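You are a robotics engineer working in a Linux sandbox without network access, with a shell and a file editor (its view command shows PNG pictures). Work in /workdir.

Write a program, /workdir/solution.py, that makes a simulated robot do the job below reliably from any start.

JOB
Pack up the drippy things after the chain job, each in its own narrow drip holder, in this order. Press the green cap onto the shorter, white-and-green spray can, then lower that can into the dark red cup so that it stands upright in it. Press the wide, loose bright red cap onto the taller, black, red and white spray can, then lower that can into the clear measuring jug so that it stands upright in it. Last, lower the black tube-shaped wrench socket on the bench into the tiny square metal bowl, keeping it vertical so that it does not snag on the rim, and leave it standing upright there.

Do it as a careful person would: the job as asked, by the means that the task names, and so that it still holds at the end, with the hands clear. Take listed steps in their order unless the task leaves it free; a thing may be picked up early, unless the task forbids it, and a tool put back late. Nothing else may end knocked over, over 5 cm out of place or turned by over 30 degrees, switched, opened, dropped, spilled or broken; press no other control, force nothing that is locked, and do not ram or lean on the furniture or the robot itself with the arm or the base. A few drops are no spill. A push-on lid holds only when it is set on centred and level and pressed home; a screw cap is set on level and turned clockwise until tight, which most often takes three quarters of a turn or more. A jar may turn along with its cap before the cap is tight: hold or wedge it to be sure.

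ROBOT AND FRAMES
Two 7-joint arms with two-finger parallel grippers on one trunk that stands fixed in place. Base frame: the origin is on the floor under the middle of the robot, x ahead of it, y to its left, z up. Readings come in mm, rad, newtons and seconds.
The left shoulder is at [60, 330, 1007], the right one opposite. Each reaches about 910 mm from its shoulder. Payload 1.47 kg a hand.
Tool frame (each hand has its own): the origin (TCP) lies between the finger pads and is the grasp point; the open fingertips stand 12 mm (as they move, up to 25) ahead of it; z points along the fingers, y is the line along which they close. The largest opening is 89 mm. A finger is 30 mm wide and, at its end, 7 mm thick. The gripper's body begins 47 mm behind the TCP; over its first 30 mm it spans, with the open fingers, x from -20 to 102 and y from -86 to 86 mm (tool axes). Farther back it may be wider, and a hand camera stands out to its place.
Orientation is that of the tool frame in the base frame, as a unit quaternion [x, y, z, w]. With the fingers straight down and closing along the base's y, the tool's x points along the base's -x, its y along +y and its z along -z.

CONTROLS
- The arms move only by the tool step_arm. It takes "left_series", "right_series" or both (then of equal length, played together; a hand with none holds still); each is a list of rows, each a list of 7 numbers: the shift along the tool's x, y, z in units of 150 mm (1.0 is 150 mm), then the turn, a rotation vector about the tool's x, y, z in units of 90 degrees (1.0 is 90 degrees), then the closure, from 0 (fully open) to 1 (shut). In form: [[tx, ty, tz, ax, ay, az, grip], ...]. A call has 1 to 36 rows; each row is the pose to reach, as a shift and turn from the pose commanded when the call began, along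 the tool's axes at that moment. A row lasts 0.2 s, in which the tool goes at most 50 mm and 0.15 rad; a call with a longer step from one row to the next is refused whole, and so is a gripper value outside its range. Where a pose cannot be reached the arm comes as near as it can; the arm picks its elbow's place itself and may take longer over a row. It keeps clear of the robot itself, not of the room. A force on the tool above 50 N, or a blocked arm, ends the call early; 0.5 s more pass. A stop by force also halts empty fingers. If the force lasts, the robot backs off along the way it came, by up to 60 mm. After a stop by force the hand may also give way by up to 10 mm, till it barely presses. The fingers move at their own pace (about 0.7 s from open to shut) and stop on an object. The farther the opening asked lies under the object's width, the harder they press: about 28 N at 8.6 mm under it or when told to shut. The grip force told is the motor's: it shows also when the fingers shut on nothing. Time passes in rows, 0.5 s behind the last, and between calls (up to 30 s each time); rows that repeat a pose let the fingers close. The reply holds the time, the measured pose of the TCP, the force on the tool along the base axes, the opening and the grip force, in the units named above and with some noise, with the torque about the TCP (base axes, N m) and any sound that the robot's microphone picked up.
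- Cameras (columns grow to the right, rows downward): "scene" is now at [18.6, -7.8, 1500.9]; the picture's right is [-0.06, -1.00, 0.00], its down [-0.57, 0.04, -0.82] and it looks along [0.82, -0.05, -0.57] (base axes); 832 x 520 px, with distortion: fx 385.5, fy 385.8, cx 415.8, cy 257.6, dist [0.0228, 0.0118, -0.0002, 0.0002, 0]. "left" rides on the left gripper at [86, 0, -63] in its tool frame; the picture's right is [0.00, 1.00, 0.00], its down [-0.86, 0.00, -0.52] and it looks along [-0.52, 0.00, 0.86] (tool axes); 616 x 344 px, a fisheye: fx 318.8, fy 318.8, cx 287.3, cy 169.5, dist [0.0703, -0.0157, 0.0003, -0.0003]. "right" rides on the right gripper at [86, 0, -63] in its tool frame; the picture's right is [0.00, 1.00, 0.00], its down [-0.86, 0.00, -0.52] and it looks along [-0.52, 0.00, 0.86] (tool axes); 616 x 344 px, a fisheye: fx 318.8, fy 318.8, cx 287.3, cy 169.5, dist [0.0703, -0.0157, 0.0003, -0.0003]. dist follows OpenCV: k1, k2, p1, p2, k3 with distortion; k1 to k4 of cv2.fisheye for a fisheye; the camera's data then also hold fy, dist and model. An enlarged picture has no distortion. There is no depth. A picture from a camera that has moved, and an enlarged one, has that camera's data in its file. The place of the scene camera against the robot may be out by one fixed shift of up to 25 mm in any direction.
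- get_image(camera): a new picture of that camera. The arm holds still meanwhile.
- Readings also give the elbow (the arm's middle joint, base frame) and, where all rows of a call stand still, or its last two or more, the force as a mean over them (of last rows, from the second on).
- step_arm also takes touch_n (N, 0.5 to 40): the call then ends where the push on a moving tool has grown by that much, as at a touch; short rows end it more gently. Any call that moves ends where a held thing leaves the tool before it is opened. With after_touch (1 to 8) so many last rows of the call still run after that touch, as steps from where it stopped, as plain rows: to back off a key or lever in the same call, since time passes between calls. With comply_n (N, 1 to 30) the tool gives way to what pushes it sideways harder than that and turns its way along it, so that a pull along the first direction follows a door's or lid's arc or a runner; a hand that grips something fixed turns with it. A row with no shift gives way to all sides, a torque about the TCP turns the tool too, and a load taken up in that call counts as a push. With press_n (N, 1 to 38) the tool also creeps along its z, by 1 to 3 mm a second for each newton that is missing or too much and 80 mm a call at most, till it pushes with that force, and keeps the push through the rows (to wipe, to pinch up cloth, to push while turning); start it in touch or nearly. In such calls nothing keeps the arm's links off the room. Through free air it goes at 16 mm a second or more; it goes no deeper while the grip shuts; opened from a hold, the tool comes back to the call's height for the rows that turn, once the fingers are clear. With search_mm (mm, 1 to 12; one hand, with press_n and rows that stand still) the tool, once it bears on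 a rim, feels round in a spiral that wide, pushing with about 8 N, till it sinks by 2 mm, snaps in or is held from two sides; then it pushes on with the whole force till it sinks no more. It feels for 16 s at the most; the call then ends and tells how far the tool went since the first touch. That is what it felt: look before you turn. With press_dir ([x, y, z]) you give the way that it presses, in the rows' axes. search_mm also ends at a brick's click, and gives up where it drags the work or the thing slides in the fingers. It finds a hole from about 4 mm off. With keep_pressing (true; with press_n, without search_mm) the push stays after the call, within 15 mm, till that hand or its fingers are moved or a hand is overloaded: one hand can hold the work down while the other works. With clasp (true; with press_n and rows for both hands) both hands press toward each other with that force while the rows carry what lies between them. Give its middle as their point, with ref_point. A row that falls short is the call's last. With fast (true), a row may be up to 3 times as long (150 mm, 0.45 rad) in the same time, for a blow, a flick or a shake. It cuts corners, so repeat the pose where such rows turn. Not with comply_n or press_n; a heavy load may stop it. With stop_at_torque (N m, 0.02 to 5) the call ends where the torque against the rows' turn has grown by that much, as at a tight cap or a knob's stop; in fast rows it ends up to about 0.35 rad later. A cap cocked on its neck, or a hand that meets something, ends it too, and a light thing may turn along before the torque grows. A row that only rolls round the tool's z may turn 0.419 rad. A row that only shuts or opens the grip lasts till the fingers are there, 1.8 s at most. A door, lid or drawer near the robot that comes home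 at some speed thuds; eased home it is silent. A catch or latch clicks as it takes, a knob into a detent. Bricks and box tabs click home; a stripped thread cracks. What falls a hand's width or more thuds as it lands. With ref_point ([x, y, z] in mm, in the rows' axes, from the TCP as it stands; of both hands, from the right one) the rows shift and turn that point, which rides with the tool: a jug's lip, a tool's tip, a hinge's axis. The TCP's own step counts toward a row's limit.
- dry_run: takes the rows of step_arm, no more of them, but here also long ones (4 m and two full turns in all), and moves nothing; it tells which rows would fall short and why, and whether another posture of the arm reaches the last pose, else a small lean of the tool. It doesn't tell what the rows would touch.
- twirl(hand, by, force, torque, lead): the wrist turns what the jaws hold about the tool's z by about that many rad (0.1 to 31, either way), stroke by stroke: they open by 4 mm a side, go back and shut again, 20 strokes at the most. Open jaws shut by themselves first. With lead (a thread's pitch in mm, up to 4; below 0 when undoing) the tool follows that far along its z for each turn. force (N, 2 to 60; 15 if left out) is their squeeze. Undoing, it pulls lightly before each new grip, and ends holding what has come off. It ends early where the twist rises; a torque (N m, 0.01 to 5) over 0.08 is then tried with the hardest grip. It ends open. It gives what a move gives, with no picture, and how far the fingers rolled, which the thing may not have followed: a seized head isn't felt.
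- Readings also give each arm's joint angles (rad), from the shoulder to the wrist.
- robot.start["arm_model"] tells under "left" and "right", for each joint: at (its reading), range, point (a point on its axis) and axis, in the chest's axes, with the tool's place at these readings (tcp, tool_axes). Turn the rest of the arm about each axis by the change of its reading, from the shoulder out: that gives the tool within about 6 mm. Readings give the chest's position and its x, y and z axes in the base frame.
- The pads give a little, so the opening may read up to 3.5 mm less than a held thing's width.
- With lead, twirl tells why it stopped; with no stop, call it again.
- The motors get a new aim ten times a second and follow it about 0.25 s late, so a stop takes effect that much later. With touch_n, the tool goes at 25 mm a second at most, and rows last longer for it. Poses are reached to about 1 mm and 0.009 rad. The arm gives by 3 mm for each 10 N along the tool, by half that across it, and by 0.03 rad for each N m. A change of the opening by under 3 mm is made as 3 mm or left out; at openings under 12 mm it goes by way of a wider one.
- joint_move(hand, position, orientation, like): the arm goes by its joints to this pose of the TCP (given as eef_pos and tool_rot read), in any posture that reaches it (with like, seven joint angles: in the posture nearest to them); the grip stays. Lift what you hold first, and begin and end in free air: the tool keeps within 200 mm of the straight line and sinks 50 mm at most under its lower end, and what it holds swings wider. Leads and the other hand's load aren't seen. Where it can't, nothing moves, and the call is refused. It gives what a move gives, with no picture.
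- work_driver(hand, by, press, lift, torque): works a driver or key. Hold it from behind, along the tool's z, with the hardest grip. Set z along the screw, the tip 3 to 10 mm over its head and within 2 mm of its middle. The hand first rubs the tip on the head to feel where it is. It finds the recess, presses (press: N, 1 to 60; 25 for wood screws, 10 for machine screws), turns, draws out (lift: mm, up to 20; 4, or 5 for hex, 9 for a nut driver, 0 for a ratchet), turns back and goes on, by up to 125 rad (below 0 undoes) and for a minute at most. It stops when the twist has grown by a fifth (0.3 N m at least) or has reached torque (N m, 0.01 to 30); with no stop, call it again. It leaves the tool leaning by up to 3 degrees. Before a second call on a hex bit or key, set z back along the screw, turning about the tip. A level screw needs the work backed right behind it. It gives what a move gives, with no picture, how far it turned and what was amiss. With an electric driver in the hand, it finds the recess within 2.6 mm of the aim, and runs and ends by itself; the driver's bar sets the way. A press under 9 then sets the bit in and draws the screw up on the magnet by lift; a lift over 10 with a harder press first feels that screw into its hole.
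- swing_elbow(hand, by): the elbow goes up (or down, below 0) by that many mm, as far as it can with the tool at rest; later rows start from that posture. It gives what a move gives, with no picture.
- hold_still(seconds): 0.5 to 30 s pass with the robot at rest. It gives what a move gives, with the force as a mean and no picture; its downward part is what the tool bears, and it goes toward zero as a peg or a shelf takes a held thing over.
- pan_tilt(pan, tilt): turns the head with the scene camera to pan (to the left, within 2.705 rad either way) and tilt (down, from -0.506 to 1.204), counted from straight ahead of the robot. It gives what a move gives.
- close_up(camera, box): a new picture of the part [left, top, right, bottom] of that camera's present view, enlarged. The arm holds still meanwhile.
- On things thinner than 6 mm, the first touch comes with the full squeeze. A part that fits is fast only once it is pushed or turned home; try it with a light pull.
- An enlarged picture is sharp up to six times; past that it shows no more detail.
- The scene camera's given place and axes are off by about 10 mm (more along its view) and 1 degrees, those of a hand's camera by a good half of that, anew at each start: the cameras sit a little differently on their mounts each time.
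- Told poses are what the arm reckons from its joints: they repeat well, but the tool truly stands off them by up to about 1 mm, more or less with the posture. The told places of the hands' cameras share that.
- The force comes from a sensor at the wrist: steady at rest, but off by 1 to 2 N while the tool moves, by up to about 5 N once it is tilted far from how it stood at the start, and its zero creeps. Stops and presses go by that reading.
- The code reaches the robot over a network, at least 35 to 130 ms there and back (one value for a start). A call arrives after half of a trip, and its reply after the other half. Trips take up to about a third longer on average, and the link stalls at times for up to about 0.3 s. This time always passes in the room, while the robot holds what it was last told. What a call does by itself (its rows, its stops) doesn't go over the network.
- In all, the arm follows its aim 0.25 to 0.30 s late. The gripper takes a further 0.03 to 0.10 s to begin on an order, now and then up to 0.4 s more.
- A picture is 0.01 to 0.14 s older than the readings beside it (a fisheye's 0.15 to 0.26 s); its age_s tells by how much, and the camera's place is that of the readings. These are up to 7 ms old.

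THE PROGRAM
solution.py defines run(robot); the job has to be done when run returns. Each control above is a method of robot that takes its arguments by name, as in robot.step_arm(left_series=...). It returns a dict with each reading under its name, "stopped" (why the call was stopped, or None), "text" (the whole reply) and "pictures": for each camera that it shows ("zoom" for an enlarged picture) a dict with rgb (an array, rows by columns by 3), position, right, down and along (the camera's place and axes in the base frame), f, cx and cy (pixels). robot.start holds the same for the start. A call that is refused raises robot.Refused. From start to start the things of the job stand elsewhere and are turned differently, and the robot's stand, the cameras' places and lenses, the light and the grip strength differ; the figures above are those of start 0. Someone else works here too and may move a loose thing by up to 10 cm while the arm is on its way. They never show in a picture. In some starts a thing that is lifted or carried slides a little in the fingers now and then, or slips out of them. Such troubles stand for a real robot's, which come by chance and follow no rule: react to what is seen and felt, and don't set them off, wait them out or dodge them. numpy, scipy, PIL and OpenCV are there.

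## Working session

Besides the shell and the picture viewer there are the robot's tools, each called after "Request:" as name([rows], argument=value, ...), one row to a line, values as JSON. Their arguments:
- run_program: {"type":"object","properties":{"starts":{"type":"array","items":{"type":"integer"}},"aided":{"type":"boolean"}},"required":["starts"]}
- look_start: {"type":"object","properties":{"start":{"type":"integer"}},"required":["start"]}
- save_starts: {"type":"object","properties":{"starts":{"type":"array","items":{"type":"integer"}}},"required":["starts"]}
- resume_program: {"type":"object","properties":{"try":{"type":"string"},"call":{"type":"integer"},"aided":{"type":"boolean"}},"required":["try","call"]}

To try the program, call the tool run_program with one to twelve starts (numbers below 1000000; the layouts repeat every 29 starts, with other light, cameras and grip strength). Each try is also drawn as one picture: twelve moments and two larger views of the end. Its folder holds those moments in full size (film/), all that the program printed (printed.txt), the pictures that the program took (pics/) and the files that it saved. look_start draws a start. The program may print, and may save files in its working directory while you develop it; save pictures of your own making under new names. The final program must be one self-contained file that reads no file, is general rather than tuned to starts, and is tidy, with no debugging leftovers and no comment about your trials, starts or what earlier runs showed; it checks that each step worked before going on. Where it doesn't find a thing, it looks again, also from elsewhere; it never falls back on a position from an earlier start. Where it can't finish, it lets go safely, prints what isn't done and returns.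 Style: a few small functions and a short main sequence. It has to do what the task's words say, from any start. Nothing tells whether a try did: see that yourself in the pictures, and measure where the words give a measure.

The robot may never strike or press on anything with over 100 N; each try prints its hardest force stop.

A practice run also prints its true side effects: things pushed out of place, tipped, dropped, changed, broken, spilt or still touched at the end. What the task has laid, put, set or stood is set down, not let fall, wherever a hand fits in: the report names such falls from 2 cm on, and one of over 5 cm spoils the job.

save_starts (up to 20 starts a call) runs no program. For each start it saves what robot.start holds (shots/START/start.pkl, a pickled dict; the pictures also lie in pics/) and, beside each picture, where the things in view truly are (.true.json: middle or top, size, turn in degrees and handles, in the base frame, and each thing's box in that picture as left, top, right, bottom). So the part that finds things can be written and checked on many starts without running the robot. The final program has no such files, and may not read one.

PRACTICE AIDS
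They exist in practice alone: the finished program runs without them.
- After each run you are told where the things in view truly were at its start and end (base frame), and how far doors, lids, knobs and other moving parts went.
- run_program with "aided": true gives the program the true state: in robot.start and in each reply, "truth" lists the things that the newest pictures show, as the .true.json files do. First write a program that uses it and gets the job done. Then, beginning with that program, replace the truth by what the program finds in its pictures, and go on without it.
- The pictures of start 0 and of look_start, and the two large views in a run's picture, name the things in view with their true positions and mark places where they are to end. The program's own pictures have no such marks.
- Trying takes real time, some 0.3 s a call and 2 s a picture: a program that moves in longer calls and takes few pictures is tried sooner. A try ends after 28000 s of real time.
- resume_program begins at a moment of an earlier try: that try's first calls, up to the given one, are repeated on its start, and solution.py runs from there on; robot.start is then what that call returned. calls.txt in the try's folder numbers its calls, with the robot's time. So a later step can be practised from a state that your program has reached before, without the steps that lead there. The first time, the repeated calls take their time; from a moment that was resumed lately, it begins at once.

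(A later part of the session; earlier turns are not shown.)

```bash
cd /workdir && ls && cat build.sh && wc -l src/*.py dev.py && cat src/a_head.py src/b_things.py
```

```text
__pycache__
build.sh
cal.py
dev.py
dv.py
lib0.py
my
pics
runs
shots
solution.py
src
start0
t_find.py
t_rank.py
tab.py
v1.py
v2.py
v3.py
v4.py
#!/bin/bash
cd /workdir; cat src/*.py > solution.py; [ "$1" = final ] || cat dev.py >> solution.py; python3 -m py_compile solution.py && wc -l solution.py
   64 src/a_head.py
   97 src/b_things.py
  190 src/c_vision.py
  120 src/d_robot.py
  101 src/e_find.py
  143 src/f_plan.py
  151 src/g_skills.py
   60 dev.py
  926 total
"""Cap two spray cans, then stand them and a wrench socket in their drip holders.

Lengths are in mm, forces in N. A pose is a 4 x 4 matrix in the base frame; a thing's
own frame has its origin in the middle of its foot and z along its axis.
"""
import copy
import itertools
from dataclasses import dataclass, replace

import cv2
import numpy as np
from scipy import ndimage, signal
from scipy.optimize import least_squares
from scipy.spatial.transform import Rotation

BENCH = 820.0                      # height of the bench top
AREA = (400, 1000, -700, 700)      # x and y range in which things are looked for
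UP = np.array([0.0, 0.0, 1.0])
SIDES = {"left": 1, "right": -1}


class Trouble(Exception):
    """A step did not go as expected."""


# ---------------------------------------------------------------- poses

def pose(position=(0, 0, 0), rotvec=(0, 0, 0)):
    matrix = np.eye(4)
    matrix[:3, :3] = Rotation.from_rotvec(rotvec).as_matrix()
    matrix[:3, 3] = position
    return matrix


def apply(matrix, points):
    return np.asarray(points) @ matrix[:3, :3].T + matrix[:3, 3]


def raised(matrix, height):
    return pose(height * UP) @ matrix


def rotvec(matrix):
    return Rotation.from_matrix(matrix[:3, :3]).as_rotvec()


def tool_pose(position, yaw, lean):
    """Fingers down, leaning by `lean` degrees toward the heading `yaw`, camera on top."""
    matrix = pose(position)
    matrix[:3, :3] = Rotation.from_euler("ZYX", [yaw, -lean, 180], degrees=True).as_matrix()
    return matrix


def blend(start, goal, share):
    between = start @ pose(rotvec=share * rotvec(np.linalg.inv(start) @ goal))
    between[:3, 3] = start[:3, 3] + share * (goal - start)[:3, 3]
    return between


def distance(start, goal):
    """How far (mm) and by what turn (rad) two poses lie apart."""
    return np.linalg.norm((goal - start)[:3, 3]), np.linalg.norm(rotvec(np.linalg.inv(start) @ goal))


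# ---------------------------------------------------------------- the things

@dataclass(eq=False)
class Thing:
    name: str
    profile: list           # (height, radius, whether an edge shows there), from the foot up
    colour: str             # how it stands out from the wood ...
    cue: tuple              # ... within this (height, radius)
    grip: float = 0.0       # how high over its foot the fingertips end when it is held
    turns: tuple = (0,)     # turns about its axis that look different
    pose: np.ndarray = None

    @property
    def height(self):
        return max(ring[0] for ring in self.profile)

    @property
    def radius(self):
        return max(ring[1] for ring in self.profile)

    @property
    def foot(self):
        return self.pose[:3, 3]


def can_profile(seam):
    return [(0, 31, 0), (3, 32.6, 1), (seam - 3.5, 32.6, 1), (seam + 1, 32, 0), (seam + 11, 25, 0),
            (seam + 17, 16.3, 1), (seam + 19, 13, 1), (seam + 19, 7.5, 0), (seam + 30.5, 7.3, 1)]


def cap_profile(height):
    return [(0, 33, 1), (height - 3, 32.8, 0), (height - 0.8, 31.8, 0), (height, 29.5, 0)]


def make_things():
    things = [
        Thing("green cap", cap_profile(45.6), "green", (30, 33), grip=4.5),
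        Thing("red cap", cap_profile(51), "red", (33, 33), grip=4.5),
        Thing("cup", [(0.5, 40.5, 1), (44.5, 45.2, 1), (44.5, 42.3, 1)], "crimson", (30, 44)),
        Thing("tall can", can_profile(148.5), "grey", (158, 26), grip=148),
        Thing("short can", can_profile(130.5), "grey", (140, 26), grip=125),
        Thing("socket", [(0, 14, 1), (40, 14, 1)], "black", (24, 14), grip=23),
        Thing("bowl", [(0.5, 19, 1), (23.5, 20.5, 1), (23.5, 17.5, 1)], "dull", (15, 23), turns=(0, 30, 60)),
        Thing("jug", [(2, 49, 1), (145, 59, 1)], "clear", (145, 59), turns=range(0, 360, 24)),
    ]
    return {thing.name: thing for thing in things}


def mesh(thing):
    """Rings of surface points from the middle of the foot to that of the top, and which are edges."""
    corners = [(thing.profile[0][0], 0.1, 0), *thing.profile, (thing.profile[-1][0], 0.1, 0)]
    rings = []
    for low, high in zip(corners, corners[1:]):
        steps = int(abs(high[0] - low[0]) // 4) + 1
        rings += [(*np.add(low[:2], np.subtract(high[:2], low[:2]) * i / steps), low[2] and not i)
                  for i in range(steps)]
    z, radius, edge = np.array(rings + corners[-1:], float).T[..., None]
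    angle = np.linspace(0, 2 * np.pi, 48, endpoint=False)
    if thing.name == "bowl":
        radius = radius / np.linalg.norm([np.cos(angle), np.sin(angle)], 6, axis=0)
    if thing.name == "jug":
        radius = radius * (1 + 0.23 * np.exp(-((angle - np.pi) / 0.3) ** 2) * (z / thing.height) ** 8)
    points = np.dstack([radius * np.cos(angle), radius * np.sin(angle), z + 0 * angle])
    return apply(thing.pose, points), edge > 0


def posts(thing):
    """Upright cylinders (x, y, radius, top) that enclose a thing."""
    parts = [(0, 0, z, thing.radius) for z in np.linspace(0, thing.height, 7)]
    parts += {"jug": [(72, 0, 0, 15), (90, 0, 0, 15), (-55, 0, 0, 20)], "bowl": [(0, 0, 0, 26)]}.get(thing.name, [])
    parts, top = np.array(parts), mesh(thing)[0][..., 2].max()
    return np.c_[apply(thing.pose, parts[:, :3])[:, :2], parts[:, 3], np.full(len(parts), top)]


def outline(thing, eye):
    """Points and directions of the edges that a thing shows to a camera at `eye`."""
    points, edge = mesh(thing)
    around, along = np.roll(points, -1, 1) - points, np.diff(points, axis=0)
    normal = np.cross(around[1:] + around[:-1], along)
    front = np.sum(normal * (eye - points[1:] - around[1:] / 2), 2) > 0
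    below, above = front[:-1], front[1:]
    rim = edge[1:-1] & (below | above | (thing.colour == "clear")) | (below != above)
    side = front != np.roll(front, 1, 1)
    edges = [((points + around / 2)[1:-1][rim], around[1:-1][rim]), ((points[:-1] + along / 2)[side], along[side])]
    if thing.name == "jug":
        edges += handle_outline(thing, eye)
    return map(np.vstack, zip(*edges))


def handle_outline(jug, eye):
    spine = np.vstack([np.linspace((62, 0, 133), (86, 0, 133), 14), np.linspace((96, 0, 116), (94, 0, 35), 26)])
    ways = np.repeat([(1, 0, 0), (0, 0, -1)], (14, 26), 0)
    across = np.cross(ways, apply(np.linalg.inv(jug.pose), eye) - spine) * (6.5, 10.5, 6.5)
    across *= (6.5, 10.5, 6.5) / np.linalg.norm(across, axis=1, keepdims=True)
    return [(apply(jug.pose, spine + sign * across), ways @ jug.pose[:3, :3].T) for sign in (1, -1)]
```

```bash
cd /workdir && cat src/c_vision.py src/d_robot.py
```

```text
# ---------------------------------------------------------------- seeing

class View:
    """A picture with its camera's pose, and a mask of what the robot hides in it."""

    def __init__(self, camera, picture):
        self.camera, self.data, self.wood = camera, picture, None
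        self.image = np.log(picture["rgb"].astype(np.float32) + 8)
        self.free = np.ones(self.image.shape[:2], np.float32)
        self.pose = pose(picture["position"])
        self.pose[:3, :3] = np.transpose([picture["right"], picture["down"], picture["along"]])

    @property
    def eye(self):
        return self.pose[:3, 3]

    def project(self, points):
        local = (points - self.eye) @ self.pose[:3, :3]
        depth, off = local[..., 2], np.hypot(local[..., 0], local[..., 1]) + 1e-9
        if self.data.get("model") == "fisheye":
            ray, terms = np.arctan2(off, depth), self.data["dist"]
        else:
            ray, terms = off / np.maximum(depth, 1), self.data.get("dist", [])[:2]
        ray = ray * np.polyval([*terms[::-1], 1], np.minimum(ray ** 2, 3))
        focal = self.data["f"], self.data.get("fy", self.data["f"])
        return local[..., :2] * (ray / off)[..., None] * focal + (self.data["cx"], self.data["cy"])

    def scale(self, points):
        """Pixels per mm at these points."""
        return self.data["f"] / np.linalg.norm(points - self.eye, axis=-1)

    def covered(self, bodies):
        """A copy with all that lies behind these convex sets of points masked."""
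        view = copy.copy(self)
        view.free = self.free.copy()
        for points in bodies:
            points = points[(points - self.eye) @ self.pose[:3, 2] > 25]
            if len(points):
                cv2.fillConvexPoly(view.free, cv2.convexHull(self.project(points).astype(np.int32)), 0)
        return view

    def read(self, image, pixels):
        """Values of an image at a 2-d array of pixels, and whether each is in plain sight."""
        pixels = np.clip(pixels, -9, 9000).astype(np.float32)
        return (cv2.remap(image, pixels, None, cv2.INTER_LINEAR, borderMode=cv2.BORDER_REPLICATE),
                cv2.remap(self.free, pixels, None, cv2.INTER_NEAREST) > 0)


def level_grid(height, step):
    x, y = np.mgrid[AREA[0]:AREA[1]:step, AREA[2]:AREA[3]:step]
    return np.dstack([x, y, np.full(x.shape, BENCH + height)])


def tint(image):
    """Redness, yellowness and brightness of a log image."""
    return np.dstack([image[..., 0] - image[..., 1], image[..., 1] - image[..., 2], image.max(2)])


def grain_marks(view):
    """Features of the wood grain: their places on the bench, and their descriptors."""
    flat, seen = view.read(view.image, view.project(level_grid(0, 1)))
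    colour = tint(cv2.GaussianBlur(flat, (0, 0), 2))
    wood = seen & (colour[..., :2].min(2) > 0.07) & (colour[..., 2] > 4)
    grain = cv2.GaussianBlur(flat.mean(2), (0, 0), 1.2) - cv2.GaussianBlur(flat.mean(2), (0, 0), 8)
    marks, descriptors = cv2.SIFT_create(1200, contrastThreshold=0.02, edgeThreshold=8).detectAndCompute(
        np.clip(128 + 900 * grain, 0, 255).astype(np.uint8), cv2.erode(np.uint8(wood), np.ones((15, 15))))
    return np.reshape([(AREA[0] + m.pt[1], AREA[2] + m.pt[0], BENCH) for m in marks], (-1, 3)), descriptors


def calibrate(views):
    """How each camera truly sits on its mount, found by making the wood grain agree between views."""
    marks, pairs, places = [grain_marks(view) for view in views], [], []
    for (i, (here, mine)), (j, (there, theirs)) in itertools.combinations(enumerate(marks), 2):
        if min(len(here), len(there)) > 1 and {views[i].camera, views[j].camera} != {"scene"}:
            near = np.uint8(np.abs(here[:, None] - there).max(2) < 70)
            for found in cv2.BFMatcher().knnMatch(mine, theirs, 2, near):
                if len(found) == 2 and found[0].distance < min(250, 0.65 * found[1].distance):
                    pairs.append((i, j))
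                    places.append((here[found[0].queryIdx], there[found[0].trainIdx]))
    if len(pairs) < 200:
        raise Trouble("the cameras could not be calibrated")
    cameras, pairs = [*SIDES, "scene"], np.array(pairs)
    told = np.array([view.pose for view in views])[pairs]
    rays = np.einsum("nkij,nki->nkj", told[..., :3, :3], places - told[..., :3, 3])

    def mounts(x):
        return {camera: pose(row[:3], row[3:] / 1000) for camera, row in zip(cameras, x.reshape(3, 6))}

    def misses(x):
        mount = mounts(x)
        true = np.array([view.pose @ mount[view.camera] for view in views])[pairs]
        way, eye = np.einsum("nkij,nkj->nki", true[..., :3, :3], rays), true[..., :3, 3]
        hit = eye[..., :2] + way[..., :2] * (BENCH - eye[..., 2:]) / way[..., 2:]
        return np.r_[np.ravel(hit[:, 0] - hit[:, 1]), x / 10]

    x = np.zeros(18)
    for slack in (10, 3, 1):
        x = least_squares(misses, x, loss="cauchy", f_scale=slack, ftol=1e-5).x
    return mounts(x)


def edge_strength(view, thing, offsets):
    """Along a thing's outline: the points, how edgy the picture is at offsets (mm) across
    them, and by how many mm across they move for a shift along each base axis."""
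    points, ways = outline(thing, view.eye)
    pixels, scale = view.project(points), view.scale(points)
    across = (view.project(points + 0.1 * ways) - pixels) @ [[0, 1], [-1, 0]]
    across /= np.linalg.norm(across, axis=1, keepdims=True) + 1e-9
    blurred = cv2.GaussianBlur(view.image, (0, 0), max(0.7, 0.4 * scale.mean()))
    strips, seen = view.read(blurred, pixels[:, None] + offsets[:, None] * (across * scale[:, None])[:, None])
    seen = seen[:, np.abs(offsets) < 3].all(1)
    slope = np.linalg.norm(np.gradient(strips, offsets, axis=1), axis=2)
    floor = 0.03 if thing.colour == "clear" else 0.08
    strength = (slope / (ndimage.maximum_filter1d(slope, 13, axis=1) + floor)) ** 2
    moves = np.stack([np.sum((view.project(points + step) - pixels) * across, 1) for step in np.eye(3)], 1)
    return points[seen], strength[seen], (moves / scale[:, None])[seen]


def fit(thing, views, freedoms, reach=4.0):
    """Move a thing's pose till its outline lies on the pictures' edges; tell how well it does,
    or None where it is hidden.

    Each freedom is a likely (shift, turn about the thing's middle) in base axes."""
    offsets, freedoms = np.arange(-14, 14.1, 0.25), np.array(freedoms, float)
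    for blurs in (np.geomspace(reach, 1.2, 30), np.geomspace(1.2, 0.5, 30)):
        points, strength, moves = map(np.vstack, zip(*[edge_strength(view, thing, offsets) for view in views]))
        if len(points) < 20:
            return None
        middle = apply(thing.pose, thing.height / 2 * UP)
        gains = np.hstack([moves, np.cross(points - middle, moves)]) @ freedoms.T
        amount = np.zeros(len(freedoms))
        for blur in blurs:
            gaps = offsets - (gains @ amount)[:, None]
            weights = strength * np.exp(-0.5 * (gaps / blur) ** 2) / (10 * blur)
            stiffness = gains.T * weights.sum(1) @ gains + np.eye(len(amount))
            amount += 1.7 * np.linalg.solve(stiffness, gains.T @ (weights * gaps).sum(1) - amount)
        shift, turn = np.split(amount @ freedoms, 2)
        thing.pose = pose(middle + shift, turn) @ pose(-middle) @ thing.pose
    return float(strength[np.abs(gaps) < 0.7].mean() - strength[np.abs(gaps) > 2].mean())


def colour_evidence(view, colour):
    """How much each pixel has the named colour (0 to 1), judged against that of the wood."""
    red, yellow, bright = (tint(cv2.GaussianBlur(view.image, (0, 0), 1)) - view.wood).transpose(2, 0, 1)
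    dull = np.minimum(-red - yellow - 0.14, 0.15 - np.abs(red + 0.12))
    margin = {"green": -red - 0.3,
              "red": np.minimum(red / 3 - 0.25, yellow + 0.22),
              "crimson": np.minimum(red - 0.2, -yellow - 0.2),
              "grey": np.minimum(-red - yellow - 0.25, 0.15 - np.abs(red + 0.2)),
              "black": np.minimum(dull, -bright / 3 - 0.17),
              "dull": dull}[colour]
    return np.clip(0.5 + 8 * margin, 0, 1).astype(np.float32)


def level_evidence(view, thing, grid):
    """On a level grid: the thing's colour or, for a clear thing, the edges' directions, doubled."""
    if thing.colour != "clear":
        return view.read(colour_evidence(view, thing.colour), view.project(grid))
    flat, seen = view.read(cv2.GaussianBlur(view.image.mean(2), (0, 0), 1), view.project(grid))
    slope = ndimage.sobel(flat, 0) + 1j * ndimage.sobel(flat, 1)
    return slope ** 2 / (np.abs(slope) ** 2 + 0.1 ** 2), seen


def likely_places(thing, views):
    """Places on the bench where the thing's cue shows in all views, with its strength, best first."""
    (height, radius), step = thing.cue, 2 if thing.colour == "clear" else 3
    grid = level_grid(height, step)
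    total, weight = 0, 0.3
    for view in views:
        evidence, seen = level_evidence(view, thing, grid)
        trust = seen * (2 if view.camera == "scene" else 1)
        total, weight = total + trust * evidence, weight + trust
    evidence = total / weight
    x, y = step * np.mgrid[-32:33, -32:33]
    beyond = np.hypot(x, y) - radius
    if thing.colour == "clear":
        kernel = (np.abs(beyond) < 3) * np.exp(-2j * np.arctan2(y, x)) / np.sum(np.abs(beyond) < 3)
    else:
        inside, outside = beyond < 0, (beyond > 3) & (beyond < 15)
        kernel, evidence = inside / inside.sum() - outside / outside.sum(), evidence ** 1.6
    match = signal.fftconvolve(evidence, kernel, "same").real
    peaks = np.argwhere((match == ndimage.maximum_filter(match, 11)) & (match > 0.1))
    return sorted([(match[i, j], grid[i, j] - height * UP) for i, j in peaks], key=lambda peak: -peak[0])


def wood_colour(views):
    samples = [view.read(tint(view.image), view.project(level_grid(0, 10)[5:35])) for view in views]
    return np.median(np.vstack([colours[seen] for colours, seen in samples]), 0)


# ---------------------------------------------------------------- the robot

def finger_length(gap):
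    """How far the fingertips stand ahead of the TCP."""
    return np.interp(gap, (0, 30, 66, 89), (25.3, 25.9, 20.9, 13.4))


def hand_balls(tool, gap):
    """Balls (x, y, z, radius) that cover a hand with its camera."""
    tip, half = finger_length(gap), gap / 2
    balls = [(x, half + 4.5, tip - back, 5.5) for x in (-10, 0, 10) for back in (5, 14, 23)]
    balls += [(-6, half + 10, -16, 11), (6, half + 10, -16, 11), (0, half + 22, -38, 15), (0, half / 2 + 48, -58, 17),
              (0, 12, -67, 21), (0, 35, -67, 21), (0, 25, -97, 32), (0, 15, -130, 38), (0, 15, -165, 42),
              (-45, 10, -98, 20), (-45, 10, -120, 20)]
    balls += [(x, -y, z, radius) for x, y, z, radius in balls]
    balls = np.array(balls + [(88, 0, -85, 27), (55, 0, -118, 16), (0, 0, -205, 45), (0, 0, -247, 48)])
    return np.c_[apply(tool, balls[:, :3]), balls[:, 3]]


def shoulder(hand):
    return np.array([60, 330 * SIDES[hand], 1007])


def wrist(tool, toward):
    """The wrist's middle, which stands off the tool's axis on the side of `toward`."""
    side = apply(np.linalg.inv(tool), toward)[:2]
    return apply(tool, [*(76 * side / np.linalg.norm(side)), -247])


def link_balls(start, end):
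    return np.c_[np.linspace(start, end, 10), np.full(10, 60)]


class Rig:
    """The robot, with what is known about its cameras and the things."""

    def __init__(self, robot):
        self.robot, self.state = robot, dict(robot.start)
        self.things = make_things()
        self.closure = dict.fromkeys(SIDES, 0.0)
        self.mounts, self.wood, self.overview = {}, {}, None
        self.hand, self.held, self.in_hand = "left", None, None

    def call(self, control, **arguments):
        try:
            reply = getattr(self.robot, control)(**arguments)
        except self.robot.Refused as refusal:
            raise Trouble(f"{control} was refused: {refusal}")
        self.state.update(reply)
        if self.held:
            thing, thing.pose = self.held, self.tool() @ self.in_hand
            if abs(self.gap() - 2 * thing.radius) > 6:
                self.held = None
                raise Trouble(f"the {thing.name} has left the fingers")
        return reply

    def tool(self, hand=None):
        hand = hand or self.hand
        return pose(self.state[f"{hand}_eef_pos"], Rotation.from_quat(self.state[f"{hand}_tool_rot"]).as_rotvec())

    def gap(self, hand=None):
        return self.state[f"{hand or self.hand}_finger_gap"]

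    def rows(self, poses, hand=None):
        hand = hand or self.hand
        steps = [np.linalg.inv(self.tool(hand)) @ goal for goal in poses]
        return {f"{hand}_series": [[*(step[:3, 3] / 150), *(rotvec(step) / (np.pi / 2)), self.closure[hand]]
                                   for step in steps]}

    def move(self, *goals, step=35, **options):
        """Go through these poses in straight lines; tell why the hand stopped early, if it did."""
        poses = []
        for start, goal in zip([self.tool(), *goals], goals):
            shift, turn = distance(start, goal)
            count = int(max(shift / step, turn / 0.12)) + 1
            poses += [blend(start, goal, (i + 1) / count) for i in range(count)]
        for first in range(0, len(poses), 36):
            stopped = self.call("step_arm", **self.rows(poses[first:first + 36]), **options)["stopped"]
            if stopped:
                return stopped
        return None

    def align(self, goal, within=0.6):
        for _ in range(3):
            shift, turn = distance(self.tool(), goal)
            if shift < within and turn < within / 100:
                return
            if self.move(goal, step=15):
                raise Trouble("the hand met something")
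        if distance(self.tool(), goal)[0] > 3 + within:
            raise Trouble("the hand does not get there")

    def open(self, gap):
        self.closure[self.hand] = 1 - gap / 89
        self.call("step_arm", **self.rows([self.tool()]))

    def picture(self, camera, points=None):
        """A picture, enlarged on `points` where they are given, with the robot masked."""
        if points is None:
            view = View(camera, self.call("get_image", camera=camera)["pictures"][camera])
        else:
            pixels = np.clip(self.overview.project(points), 0, self.overview.free.shape[::-1])
            box = [int(value) for value in (*pixels.min(0), *pixels.max(0))]
            view = View(camera, self.call("close_up", camera=camera, box=box)["pictures"]["zoom"])
        view.pose, view.wood = view.pose @ self.mounts.get(camera, pose()), self.wood.get(camera)
        for hand in SIDES:
            tool, elbow = self.tool(hand), self.state[f"{hand}_elbow"]
            balls = np.vstack([hand_balls(tool, self.gap(hand)), link_balls(wrist(tool, elbow), elbow),
                               link_balls(shoulder(hand), elbow)])
            view = view.covered(ball[:3] + ball[3] * BALL for ball in balls)
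        return view


BALL = Rotation.create_group("I").apply([0.3, 0.2, 0.93])


def box_corners(x, y, heights):
    return np.array(list(itertools.product(x, y, np.add(heights, BENCH))))
```

```bash
cd /workdir && cat src/e_find.py src/f_plan.py
```

```text
# ---------------------------------------------------------------- finding the things

ON_BENCH = [(20, 0, 0, 0, 0, 0), (0, 20, 0, 0, 0, 0), (0, 0, 0, 0, 0, 0.5)]
LOOKOUTS = [(540, 400, 1200, 30, 31), (620, 290, 1100, 0, 10), (600, 120, 1200, -10, 40), (560, 130, 1100, -70, 31)]


def views_of(rig, thing, views):
    """The views with what stands before the thing masked."""
    def depth(other, view):
        return np.inf if other.pose is None else np.linalg.norm(apply(other.pose, other.height * UP) - view.eye)

    solid = [other for other in rig.things.values() if other.colour != "clear"]
    return [view.covered(mesh(other)[0] for other in solid if depth(other, view) < depth(thing, view))
            for view in views]


def find(rig, thing, views, within=np.inf):
    """Put the thing where these views show it, at most `within` from where it was.
    Tell whether it was seen: True, False, or None where its place is hidden."""
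    views, last = views_of(rig, thing, views), thing.pose

    def tried(start):
        trial = replace(thing, pose=start)
        return fit(trial, views, ON_BENCH), trial.pose

    stayed, best = (0, None) if last is None else tried(last)
    score = 1.25 * (stayed or 0)
    places = [(cue, place) for cue, place in likely_places(thing, views)
              if last is None or np.linalg.norm((place - last[:3, 3])[:2]) < within]
    for cue, place in places[:8]:
        if cue > 0.6 * places[0][0] or len(thing.turns) == 1:
            for turn in thing.turns:
                match, found = tried(pose(place, np.radians(turn) * UP))
                if (match or 0) > max(score, 0.09):
                    score, best = match, found
    if score < 0.08:
        return None if stayed is None else False
    thing.pose = best
    return True


def bench_pictures(rig):
    return [rig.picture("scene", box_corners((420, 920), (y - 220, y + 220), (0, 90))) for y in (-350, 0, 350)]


def hand_pictures(rig, hand):
    rig.hand, views = hand, []
    for x, y, z, yaw, lean in LOOKOUTS:
        if rig.move(tool_pose((x, SIDES[hand] * y, z), SIDES[hand] * yaw, lean)):
            raise Trouble("the hand met something")
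        rig.call("hold_still", seconds=0.5)
        views.append(rig.picture(hand))
    park(rig)
    return views


def survey(rig):
    """Look over the bench with all cameras, calibrate them and find everything."""
    for hand in SIDES:
        home = home_pose(hand)
        rig.call("joint_move", hand=hand, position=list(home[:3, 3]), like=HOME_JOINTS,
                 orientation=list(Rotation.from_matrix(home[:3, :3]).as_quat()))
    rig.call("pan_tilt", pan=0, tilt=0.8)
    rig.overview = rig.picture("scene")
    views = bench_pictures(rig) + hand_pictures(rig, "left") + hand_pictures(rig, "right")
    rig.mounts = calibrate(views)
    for view in (rig.overview, *views):
        view.pose = view.pose @ rig.mounts[view.camera]
    rig.wood = {camera: wood_colour([view for view in views if view.camera == camera]) for camera in rig.mounts}
    for view in views:
        view.wood = rig.wood[view.camera]
    for thing in rig.things.values():
        if not find(rig, thing, views):
            raise Trouble(f"the {thing.name} was not found")


def look(rig, thing):
    """Check where a thing is, and how the held one sits in the fingers. Tell how far the thing has moved."""
    rig.call("hold_still", seconds=0.5)
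    before = thing.foot.copy()
    top = max(thing.height, rig.tool()[2, 3] - BENCH if rig.held else 0)
    region = box_corners(before[0] + [-110, 110], before[1] + [-130, 130], (0, top))
    views = [rig.picture(rig.hand), rig.picture("scene", region)]
    if rig.held:
        measure_hold(rig, views)
    if find(rig, thing, views, within=130) is False:
        raise Trouble(f"the {thing.name} is not where it was")
    return np.linalg.norm(thing.foot - before)


def measure_hold(rig, views):
    """A held thing can slide along the pads and swing between them."""
    thing, tool = rig.held, rig.tool()
    x, y, z = tool[:3, :3].T
    arm = apply(thing.pose, thing.height / 2 * UP) - tool[:3, 3]
    freedoms = [(*5 * x, 0, 0, 0), (*0.3 * y, 0, 0, 0), (*5 * z, 0, 0, 0), (*0.04 * np.cross(y, arm), *0.04 * y)]
    trial = replace(thing)
    if (fit(trial, views_of(rig, thing, views), freedoms) or 0) > 0.06:
        thing.pose, rig.in_hand = trial.pose, np.linalg.inv(tool) @ trial.pose


# ---------------------------------------------------------------- planning

HOME_JOINTS = [-0.6, -0.55, 0, 2.05, 0.25, 1.15, -0.55]
LEANS = (15, 23, 30, 38, 45, 53, 60, 68)
REACH = 630                        # from the shoulder to the wrist, a little short of stretched
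MARGIN = 15                        # kept from everything while travelling
CLUTTER = 30                       # height of the flat things that lie about


def home_pose(hand):
    return tool_pose((400, 560 * SIDES[hand], 1200), 0, 31)


def in_reach(hand, tool):
    return 230 < np.linalg.norm(wrist(tool, shoulder(hand)) - shoulder(hand)) < REACH


def body_balls(hand, tool, gap):
    joint = wrist(tool, shoulder(hand))
    return np.vstack([hand_balls(tool, gap), link_balls(joint, (joint + shoulder(hand) + 150 * UP) / 2)])


def obstacles(rig, *but):
    return np.vstack([posts(thing) for thing in rig.things.values() if thing.pose is not None and thing not in but])


def gaps_to(balls, cylinders):
    """For each ball and upright cylinder: the gap beside it, and that over its top."""
    beside = np.linalg.norm(balls[:, None, :2] - cylinders[:, :2], axis=2) - cylinders[:, 2]
    return beside - balls[:, 3:], balls[:, 2:3] - balls[:, 3:] - cylinders[:, 3]


def rating(hand, tool, gap, cylinders, lift):
    """How good a pose is to work at, coming from `lift` above; below zero where it will not do."""
    balls = body_balls(hand, tool, gap)
    if not (in_reach(hand, tool) and in_reach(hand, raised(tool, lift))) or min(balls[:, 2] - balls[:, 3]) < BENCH:
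        return -np.inf
    room = np.maximum(*gaps_to(balls, cylinders)).min()
    outward = (tool[:3, 3] - shoulder(hand))[:2]
    twist = distance(tool, tool_pose(tool[:3, 3], np.degrees(np.arctan2(*outward[::-1])), 28))[1]
    return min(room, 25) + 15 - 8 * twist if room > 3 else -np.inf


def route(hand, start, goal, gap, cylinders, load=None):
    """A low way from start to goal, or to just over it, that passes round or over the things.
    `load` holds the carried thing's points in the tool frame."""
    shift, turn = distance(start, goal)
    shares = np.linspace(0, 1, int(max(shift / 25, turn / 0.15)) + 2)
    sideways = np.cross(UP, (goal - start)[:3, 3]) / (shift + 1)
    ways = []
    for bow in (0, -70, 70, -140, 140) if shift > 120 else (0,):
        poses = [pose(bow * np.sin(np.pi * share) * sideways) @ blend(start, goal, share) for share in shares]
        clear = np.array([tool[2, 3] + lift_needed(hand, tool, gap, cylinders, load) for tool in poses])
        heights = ndimage.maximum_filter1d(clear, 3)
        heights = np.minimum(np.maximum.accumulate(heights), np.maximum.accumulate(heights[::-1])[::-1])
        way = [raised(tool, z - tool[2, 3]) for tool, z in zip([*poses, goal], [*heights, clear[-1]])]
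        if all(in_reach(hand, tool) for tool in way[2:]):
            ways.append((heights.max() + 0.4 * abs(bow), way))
    return min(ways, key=lambda way: way[0])[1] if ways else None


def lift_needed(hand, tool, gap, cylinders, load):
    balls = body_balls(hand, tool, gap)
    if load is not None:
        balls = np.vstack([balls, np.c_[apply(tool, load), np.zeros(len(load))]])
    beside, over = gaps_to(balls, cylinders)
    lowest = min(over[beside < MARGIN].min(initial=np.inf), min(balls[:, 2] - balls[:, 3]) - BENCH - CLUTTER)
    return max(0, MARGIN - lowest)


def load_points(thing, in_hand):
    return mesh(replace(thing, pose=in_hand))[0][::3, ::3].reshape(-1, 3)


def arm_follows(rig, hand, poses):
    picks = np.unique(np.linspace(0, len(poses) - 1, 36).astype(int))
    return "fall short" not in rig.call("dry_run", **rig.rows([poses[i] for i in picks], hand))["text"]


def holding_pose(thing, yaw, lean):
    """The tool's pose in the thing's own frame, with the pads reaching down to its grip height."""
    spare = finger_length(2 * thing.radius) - 20
    height = thing.grip + 20 * np.cos(np.radians(lean)) + 15 * np.sin(np.radians(lean))
    return tool_pose(height * UP, yaw, lean) @ pose((0, 0, -spare))


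def seating_pose(in_hand, seat, yaw):
    """The tool's pose, headed along `yaw`, that stands the held thing upright on `seat`."""
    axis = in_hand[:3, 2]
    tool = tool_pose((0, 0, 0), yaw, np.degrees(np.arctan2(axis[0], -axis[2])))
    tool = pose(rotvec=np.cross(tool[:3, :3] @ axis, UP)) @ tool
    return pose(seat - (tool @ in_hand)[:3, 3]) @ tool


def best_of(options, count):
    return sorted([option for option in options if option[0] > -np.inf], key=lambda option: -option[0])[:count]


def seatings(rig, hand, thing, in_hand, target, floor):
    """The best (rating, yaw, pose) for setting a thing down `floor` over the target's foot."""
    cylinders, lift = obstacles(rig, thing, target), target.height - floor + MARGIN
    tools = {yaw: seating_pose(in_hand, target.foot + floor * UP, yaw) for yaw in range(-130, 131, 10)}
    return best_of([(rating(hand, tool, open_gap(thing), cylinders, lift), yaw, tool)
                    for yaw, tool in tools.items()], 3)


def open_gap(thing):
    return 2 * thing.radius + 16


def plan_grasp(rig, thing, target, floor):
    """The hand and the grasp (in the thing's frame) with which it can be both taken and put."""
    cylinders, options = obstacles(rig, thing), []
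    for hand, lean in itertools.product(SIDES, LEANS):
        grasps = [holding_pose(thing, yaw, lean) for yaw in range(0, 360, 10)]
        takes = best_of([(rating(hand, thing.pose @ grasp, open_gap(thing), cylinders, 70), grasp)
                         for grasp in grasps], 3)
        for rated, grasp in takes:
            options += [(rated + put[0], hand, grasp, put[2])
                        for put in seatings(rig, hand, thing, np.linalg.inv(grasp), target, floor)[:2]]
    for _, hand, grasp, put in best_of(options, 40):
        take, load = thing.pose @ grasp, load_points(thing, np.linalg.inv(grasp))
        there = route(hand, rig.tool(hand), take, open_gap(thing), obstacles(rig))
        onward = route(hand, take, put, 2 * thing.radius, cylinders, load)
        if there and onward and arm_follows(rig, hand, [*there, take, *onward, put]):
            return hand, grasp
    raise Trouble(f"no way to bring the {thing.name} to the {target.name}")


def plan_seating(rig, target, floor):
    """The heading with which the held thing can be put."""
    for _, yaw, put in seatings(rig, rig.hand, rig.held, rig.in_hand, target, floor):
        way = way_to(rig, put)
        if way and arm_follows(rig, rig.hand, [*way, put]):
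            return yaw
    raise Trouble(f"no way to bring the {rig.held.name} to the {target.name}")


def way_to(rig, goal):
    load = load_points(rig.held, rig.in_hand) if rig.held else None
    return route(rig.hand, rig.tool(), goal, rig.gap(), obstacles(rig, rig.held), load)
```

```bash
cd /workdir && cat src/g_skills.py dev.py
```

```text
# ---------------------------------------------------------------- handling

def travel(rig, goal):
    """Go to the goal, or as low over it as keeps clear of everything."""
    way = way_to(rig, goal)
    if not way:
        raise Trouble("no free way")
    if rig.move(*way):
        raise Trouble("the hand met something")
    rig.align(way[-1], within=3)


def park(rig):
    if distance(rig.tool(), home_pose(rig.hand))[0] > 20:
        if any(thing.pose is not None for thing in rig.things.values()):
            travel(rig, home_pose(rig.hand))
        else:
            rig.move(home_pose(rig.hand))


def lookout(tool, thing, above_middle):
    """The tool's pose drawn back so that its camera sees the thing's top by that angle over the picture's middle."""
    eye, heading = apply(tool, (86, 0, -63)), np.cross(UP, tool[:3, 1])
    slant = np.arccos(-tool[2, 2]) + np.radians(above_middle - 31)
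    offset = eye - apply(thing.pose, thing.height * UP)
    return pose(-heading * np.clip(offset @ heading + offset[2] * np.tan(slant), 0, 200)) @ tool


def confirm(rig, thing):
    if look(rig, thing) > 12:
        raise Trouble(f"the {thing.name} has been moved")


def pick(rig, thing, target, floor):
    hand, grasp = plan_grasp(rig, thing, target, floor)
    if hand != rig.hand:
        park(rig)
        rig.hand = hand
    rig.open(open_gap(thing))
    grasp = thing.pose @ grasp
    anchor = thing.foot.copy()

    def take():
        return pose(thing.foot - anchor) @ grasp

    travel(rig, lookout(raised(take(), 80), thing, 0))
    confirm(rig, thing)
    travel(rig, take())
    confirm(rig, thing)
    rig.align(raised(take(), rig.tool()[2, 3] - take()[2, 3]), within=1)
    if rig.move(take(), step=10, touch_n=4):
        raise Trouble(f"the hand met something beside the {thing.name}")
    rig.align(take())
    rig.open(0)
    if abs(rig.gap() - 2 * thing.radius) > 4:
        rig.open(open_gap(thing))
        raise Trouble(f"the {thing.name} is not between the fingers")
    rig.held, rig.in_hand = thing, np.linalg.inv(rig.tool()) @ thing.pose
    rig.in_hand[1, 3] = 0


def place(rig, target, floor):
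    """Lower the held thing, upright, till its foot rests `floor` over that of the target, and let go."""
    thing, yaw = rig.held, plan_seating(rig, target, floor)

    def put(height=0):
        return seating_pose(rig.in_hand, target.foot + (floor + height) * UP, yaw)

    depth = target.height - floor
    travel(rig, lookout(put(depth + MARGIN), target, 14))
    confirm(rig, target)
    travel(rig, put())
    confirm(rig, target)
    rig.align(put(depth + 8))
    touched = rig.move(put(-12), step=10, touch_n=4)
    short = rig.tool()[2, 3] - put()[2, 3]
    if not touched or abs(short) > 6:
        rig.move(put(depth + MARGIN), step=10)
        raise Trouble(f"the {thing.name} did not go down to its seat ({short:.0f} mm off)")
    rig.held = None
    thing.pose = pose(target.foot + floor * UP)
    rig.open(open_gap(thing))


def press_home(rig, cap):
    """Push on the middle of a cap with the shut fingertips, harder by steps, till it snaps."""
    top, cylinders = apply(cap.pose, cap.height * UP), obstacles(rig)
    tools = [tool_pose(top, yaw, lean) @ pose((13, 0, -24.5)) for yaw in range(-90, 91, 15) for lean in LEANS]
    options = best_of([(rating(rig.hand, raised(tool, 8), 0, cylinders, 30) + 20 * -tool[2, 2], tool)
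                       for tool in tools], 1)
    if not options:
        raise Trouble(f"no way to press on the {cap.name}")
    touch = options[0][1]
    travel(rig, rig.tool())
    rig.open(0)
    travel(rig, touch)
    rig.align(raised(touch, 8))
    rest = np.array(rig.state[f"{rig.hand}_ft_force"])
    if not rig.move(raised(touch, -8), step=4, touch_n=3):
        raise Trouble(f"the {cap.name} is not on its can")
    heard = False
    for force in (8, 13, 18, 23, 28, 33, 38):
        sideways = (rig.state[f"{rig.hand}_ft_force"] - rest) * (1, 1, 0)
        reply = rig.call("step_arm", **rig.rows([pose(0.6 * sideways) @ rig.tool()] * 5), press_n=force,
                         press_dir=list(-rig.tool()[2, :3]))
        heard = "snap" in reply.get("heard", "")
        if heard or reply["stopped"]:
            break
    rig.move(raised(rig.tool(), 50), step=10)
    if not heard:
        raise Trouble(f"the {cap.name} has not snapped on")


def put_on_cap(rig, cap, can, seam):
    if rig.held is not cap:
        pick(rig, cap, can, seam)
    place(rig, can, seam)
    press_home(rig, cap)
    can.profile = can.profile[:3] + [(seam + z, radius, edge) for z, radius, edge in cap.profile]
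    can.colour, can.cue = cap.colour, (seam + cap.cue[0], cap.cue[1])
    del rig.things[cap.name]


def stand_in(rig, thing, holder, floor):
    if rig.held is not thing:
        pick(rig, thing, holder, floor)
    place(rig, holder, floor)
    travel(rig, lookout(raised(rig.tool(), 80), thing, 0))
    if look(rig, thing) > 12:
        raise Trouble(f"the {thing.name} does not stand in the {holder.name}")


STEPS = [(put_on_cap, "green cap", "short can", 130), (stand_in, "short can", "cup", 4),
         (put_on_cap, "red cap", "tall can", 147.5), (stand_in, "tall can", "jug", 3),
         (stand_in, "socket", "bowl", 3)]


def run(robot):
    rig = Rig(robot)
    survey(rig)
    for step, thing, target, floor in STEPS:
        for _ in range(3):
            try:
                step(rig, rig.things[thing], rig.things[target], floor)
                break
            except Trouble as trouble:
                print(trouble)
        else:
            print("not done", thing)
            return
    park(rig)


# ======== development logging
import pickle as _pk, time as _tm, traceback as _tb
_LOG = []
_N = [0]
def _f(a): return np.round(np.asarray(a, float), 1).tolist()
def _note(*a): _LOG.append(f"[{_N[0]}] " + " ".join(str(x) for x in a))
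class _Spy:
    def __init__(s, r): s._r, s.start, s.Refused, s.rec, s.truth = r, r.start, r.Refused, [], {}
    def __getattr__(s, name):
        def f(**k):
            o = getattr(s._r, name)(**k); _N[0] += 1
            s.rec.append((name, k, {a: ({c: {x: y for x, y in p.items() if x != 'rgb'} for c, p in b.items()} if a == 'pictures' else b) for a, b in o.items()}))
            for t in o.get('truth', []):
                key = t['name'] + (str(int(t['size'][2])) if t['name'] == 'lid' else '')
                if key[:3] in ('cha', 'spr', 'lid', 'dar', 'mea', 'ext', 'flo'): s.truth[key] = t
            if name == 'dry_run':
                if 'fall short' in o['text']: _note('dry', o['text'][:30], o['text'].split('(')[-1][:90])
            elif o.get('stopped') or o.get('heard') or 'press_n' in k or 'short' in o['text']:
                h = _RIG[0].hand
                _note(name, 't', o['clock'], h, o[h + '_eef_pos'], 'F', o[h + '_ft_force'], 'gap', o[h + '_finger_gap'], k.get('press_n', ''), str(o.get('stopped') or '').split(':', 1)[-1][:60], o.get('heard', ''), [l[:120] for l in o['text'].split('\n') if 'short' in l])
            return o
        return f
_RIG = [None]
_TN = {'short can': 'chain lube can', 'tall can': 'spray can', 'cup': 'dark red parts cup', 'jug': 'measuring jug', 'socket': 'extra-large impact socket', 'bowl': 'float bowl', 'green cap': 'lid46', 'red cap': 'lid51'}
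def _err(th):
    t = _RIG[0].robot.truth.get(_TN[th.name])
    if not t or th.pose is None: return ''
    c = np.array(t['centre']); y = np.radians(t['yaw'])
    if th.name == 'jug': c = c - 14.5 * np.array([np.cos(y), np.sin(y), 0])
    return f"err {_f(apply(th.pose, t['size'][2] / 2 * UP) - c)} truetilt {t['tilt']}"
def _tilt(th): return round(float(np.degrees(np.arccos(np.clip(th.pose[2, 2], -1, 1)))), 1)
_SC = []
def _wrap(name, after):
    g = globals()[name]
    def w(*a, **k):
        if name != 'fit': _SC.clear()
        r = g(*a, **k); after(r, *a, **k); return r
    globals()[name] = w
def _sc():
    v = [None if s is None else round(s, 2) for s in _SC]
    return v[:1] + sorted([x for x in v[1:] if x], reverse=True)[:3]
_wrap('fit', lambda r, *a, **k: _SC.append(r))
_wrap('find', lambda r, rig, th, *a, **k: _note('find', th.name, r, None if th.pose is None else _f(th.foot), _sc(), _err(th)))
_wrap('measure_hold', lambda r, rig, v: _note('hold', rig.held.name, _sc(), 'grip', _f(np.linalg.inv(rig.in_hand)[:3, 3]), 'tilt', _tilt(rig.held), _err(rig.held)))
_wrap('plan_grasp', lambda r, rig, th, *a: r and _note('plan', th.name, r[0], 'lean', _f(np.degrees(np.arccos(-(th.pose @ r[1])[2, 2]))), 'yaw', _f(np.degrees(np.arctan2((th.pose @ r[1])[0, 1], -(th.pose @ r[1])[1, 1])))))
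_init, _run = Rig.__init__, run
def _i(s, r): _RIG[0] = s; _init(s, r)
Rig.__init__ = _i
def _t(s, m=''): Exception.__init__(s, m); _note('TROUBLE', m)
Trouble.__init__ = _t
def run(robot):
    spy, t = _Spy(robot), _tm.process_time()
    try: _run(spy)
    except Exception: _note(_tb.format_exc()); raise
    finally:
        _note('cpu', round(_tm.process_time() - t))
        open('log.txt', 'w').write('\n'.join(_LOG) + '\n')
        _pk.dump(({k: v for k, v in robot.start.items() if k != 'pictures'}, spy.rec), open('rec.pkl', 'wb'))
```

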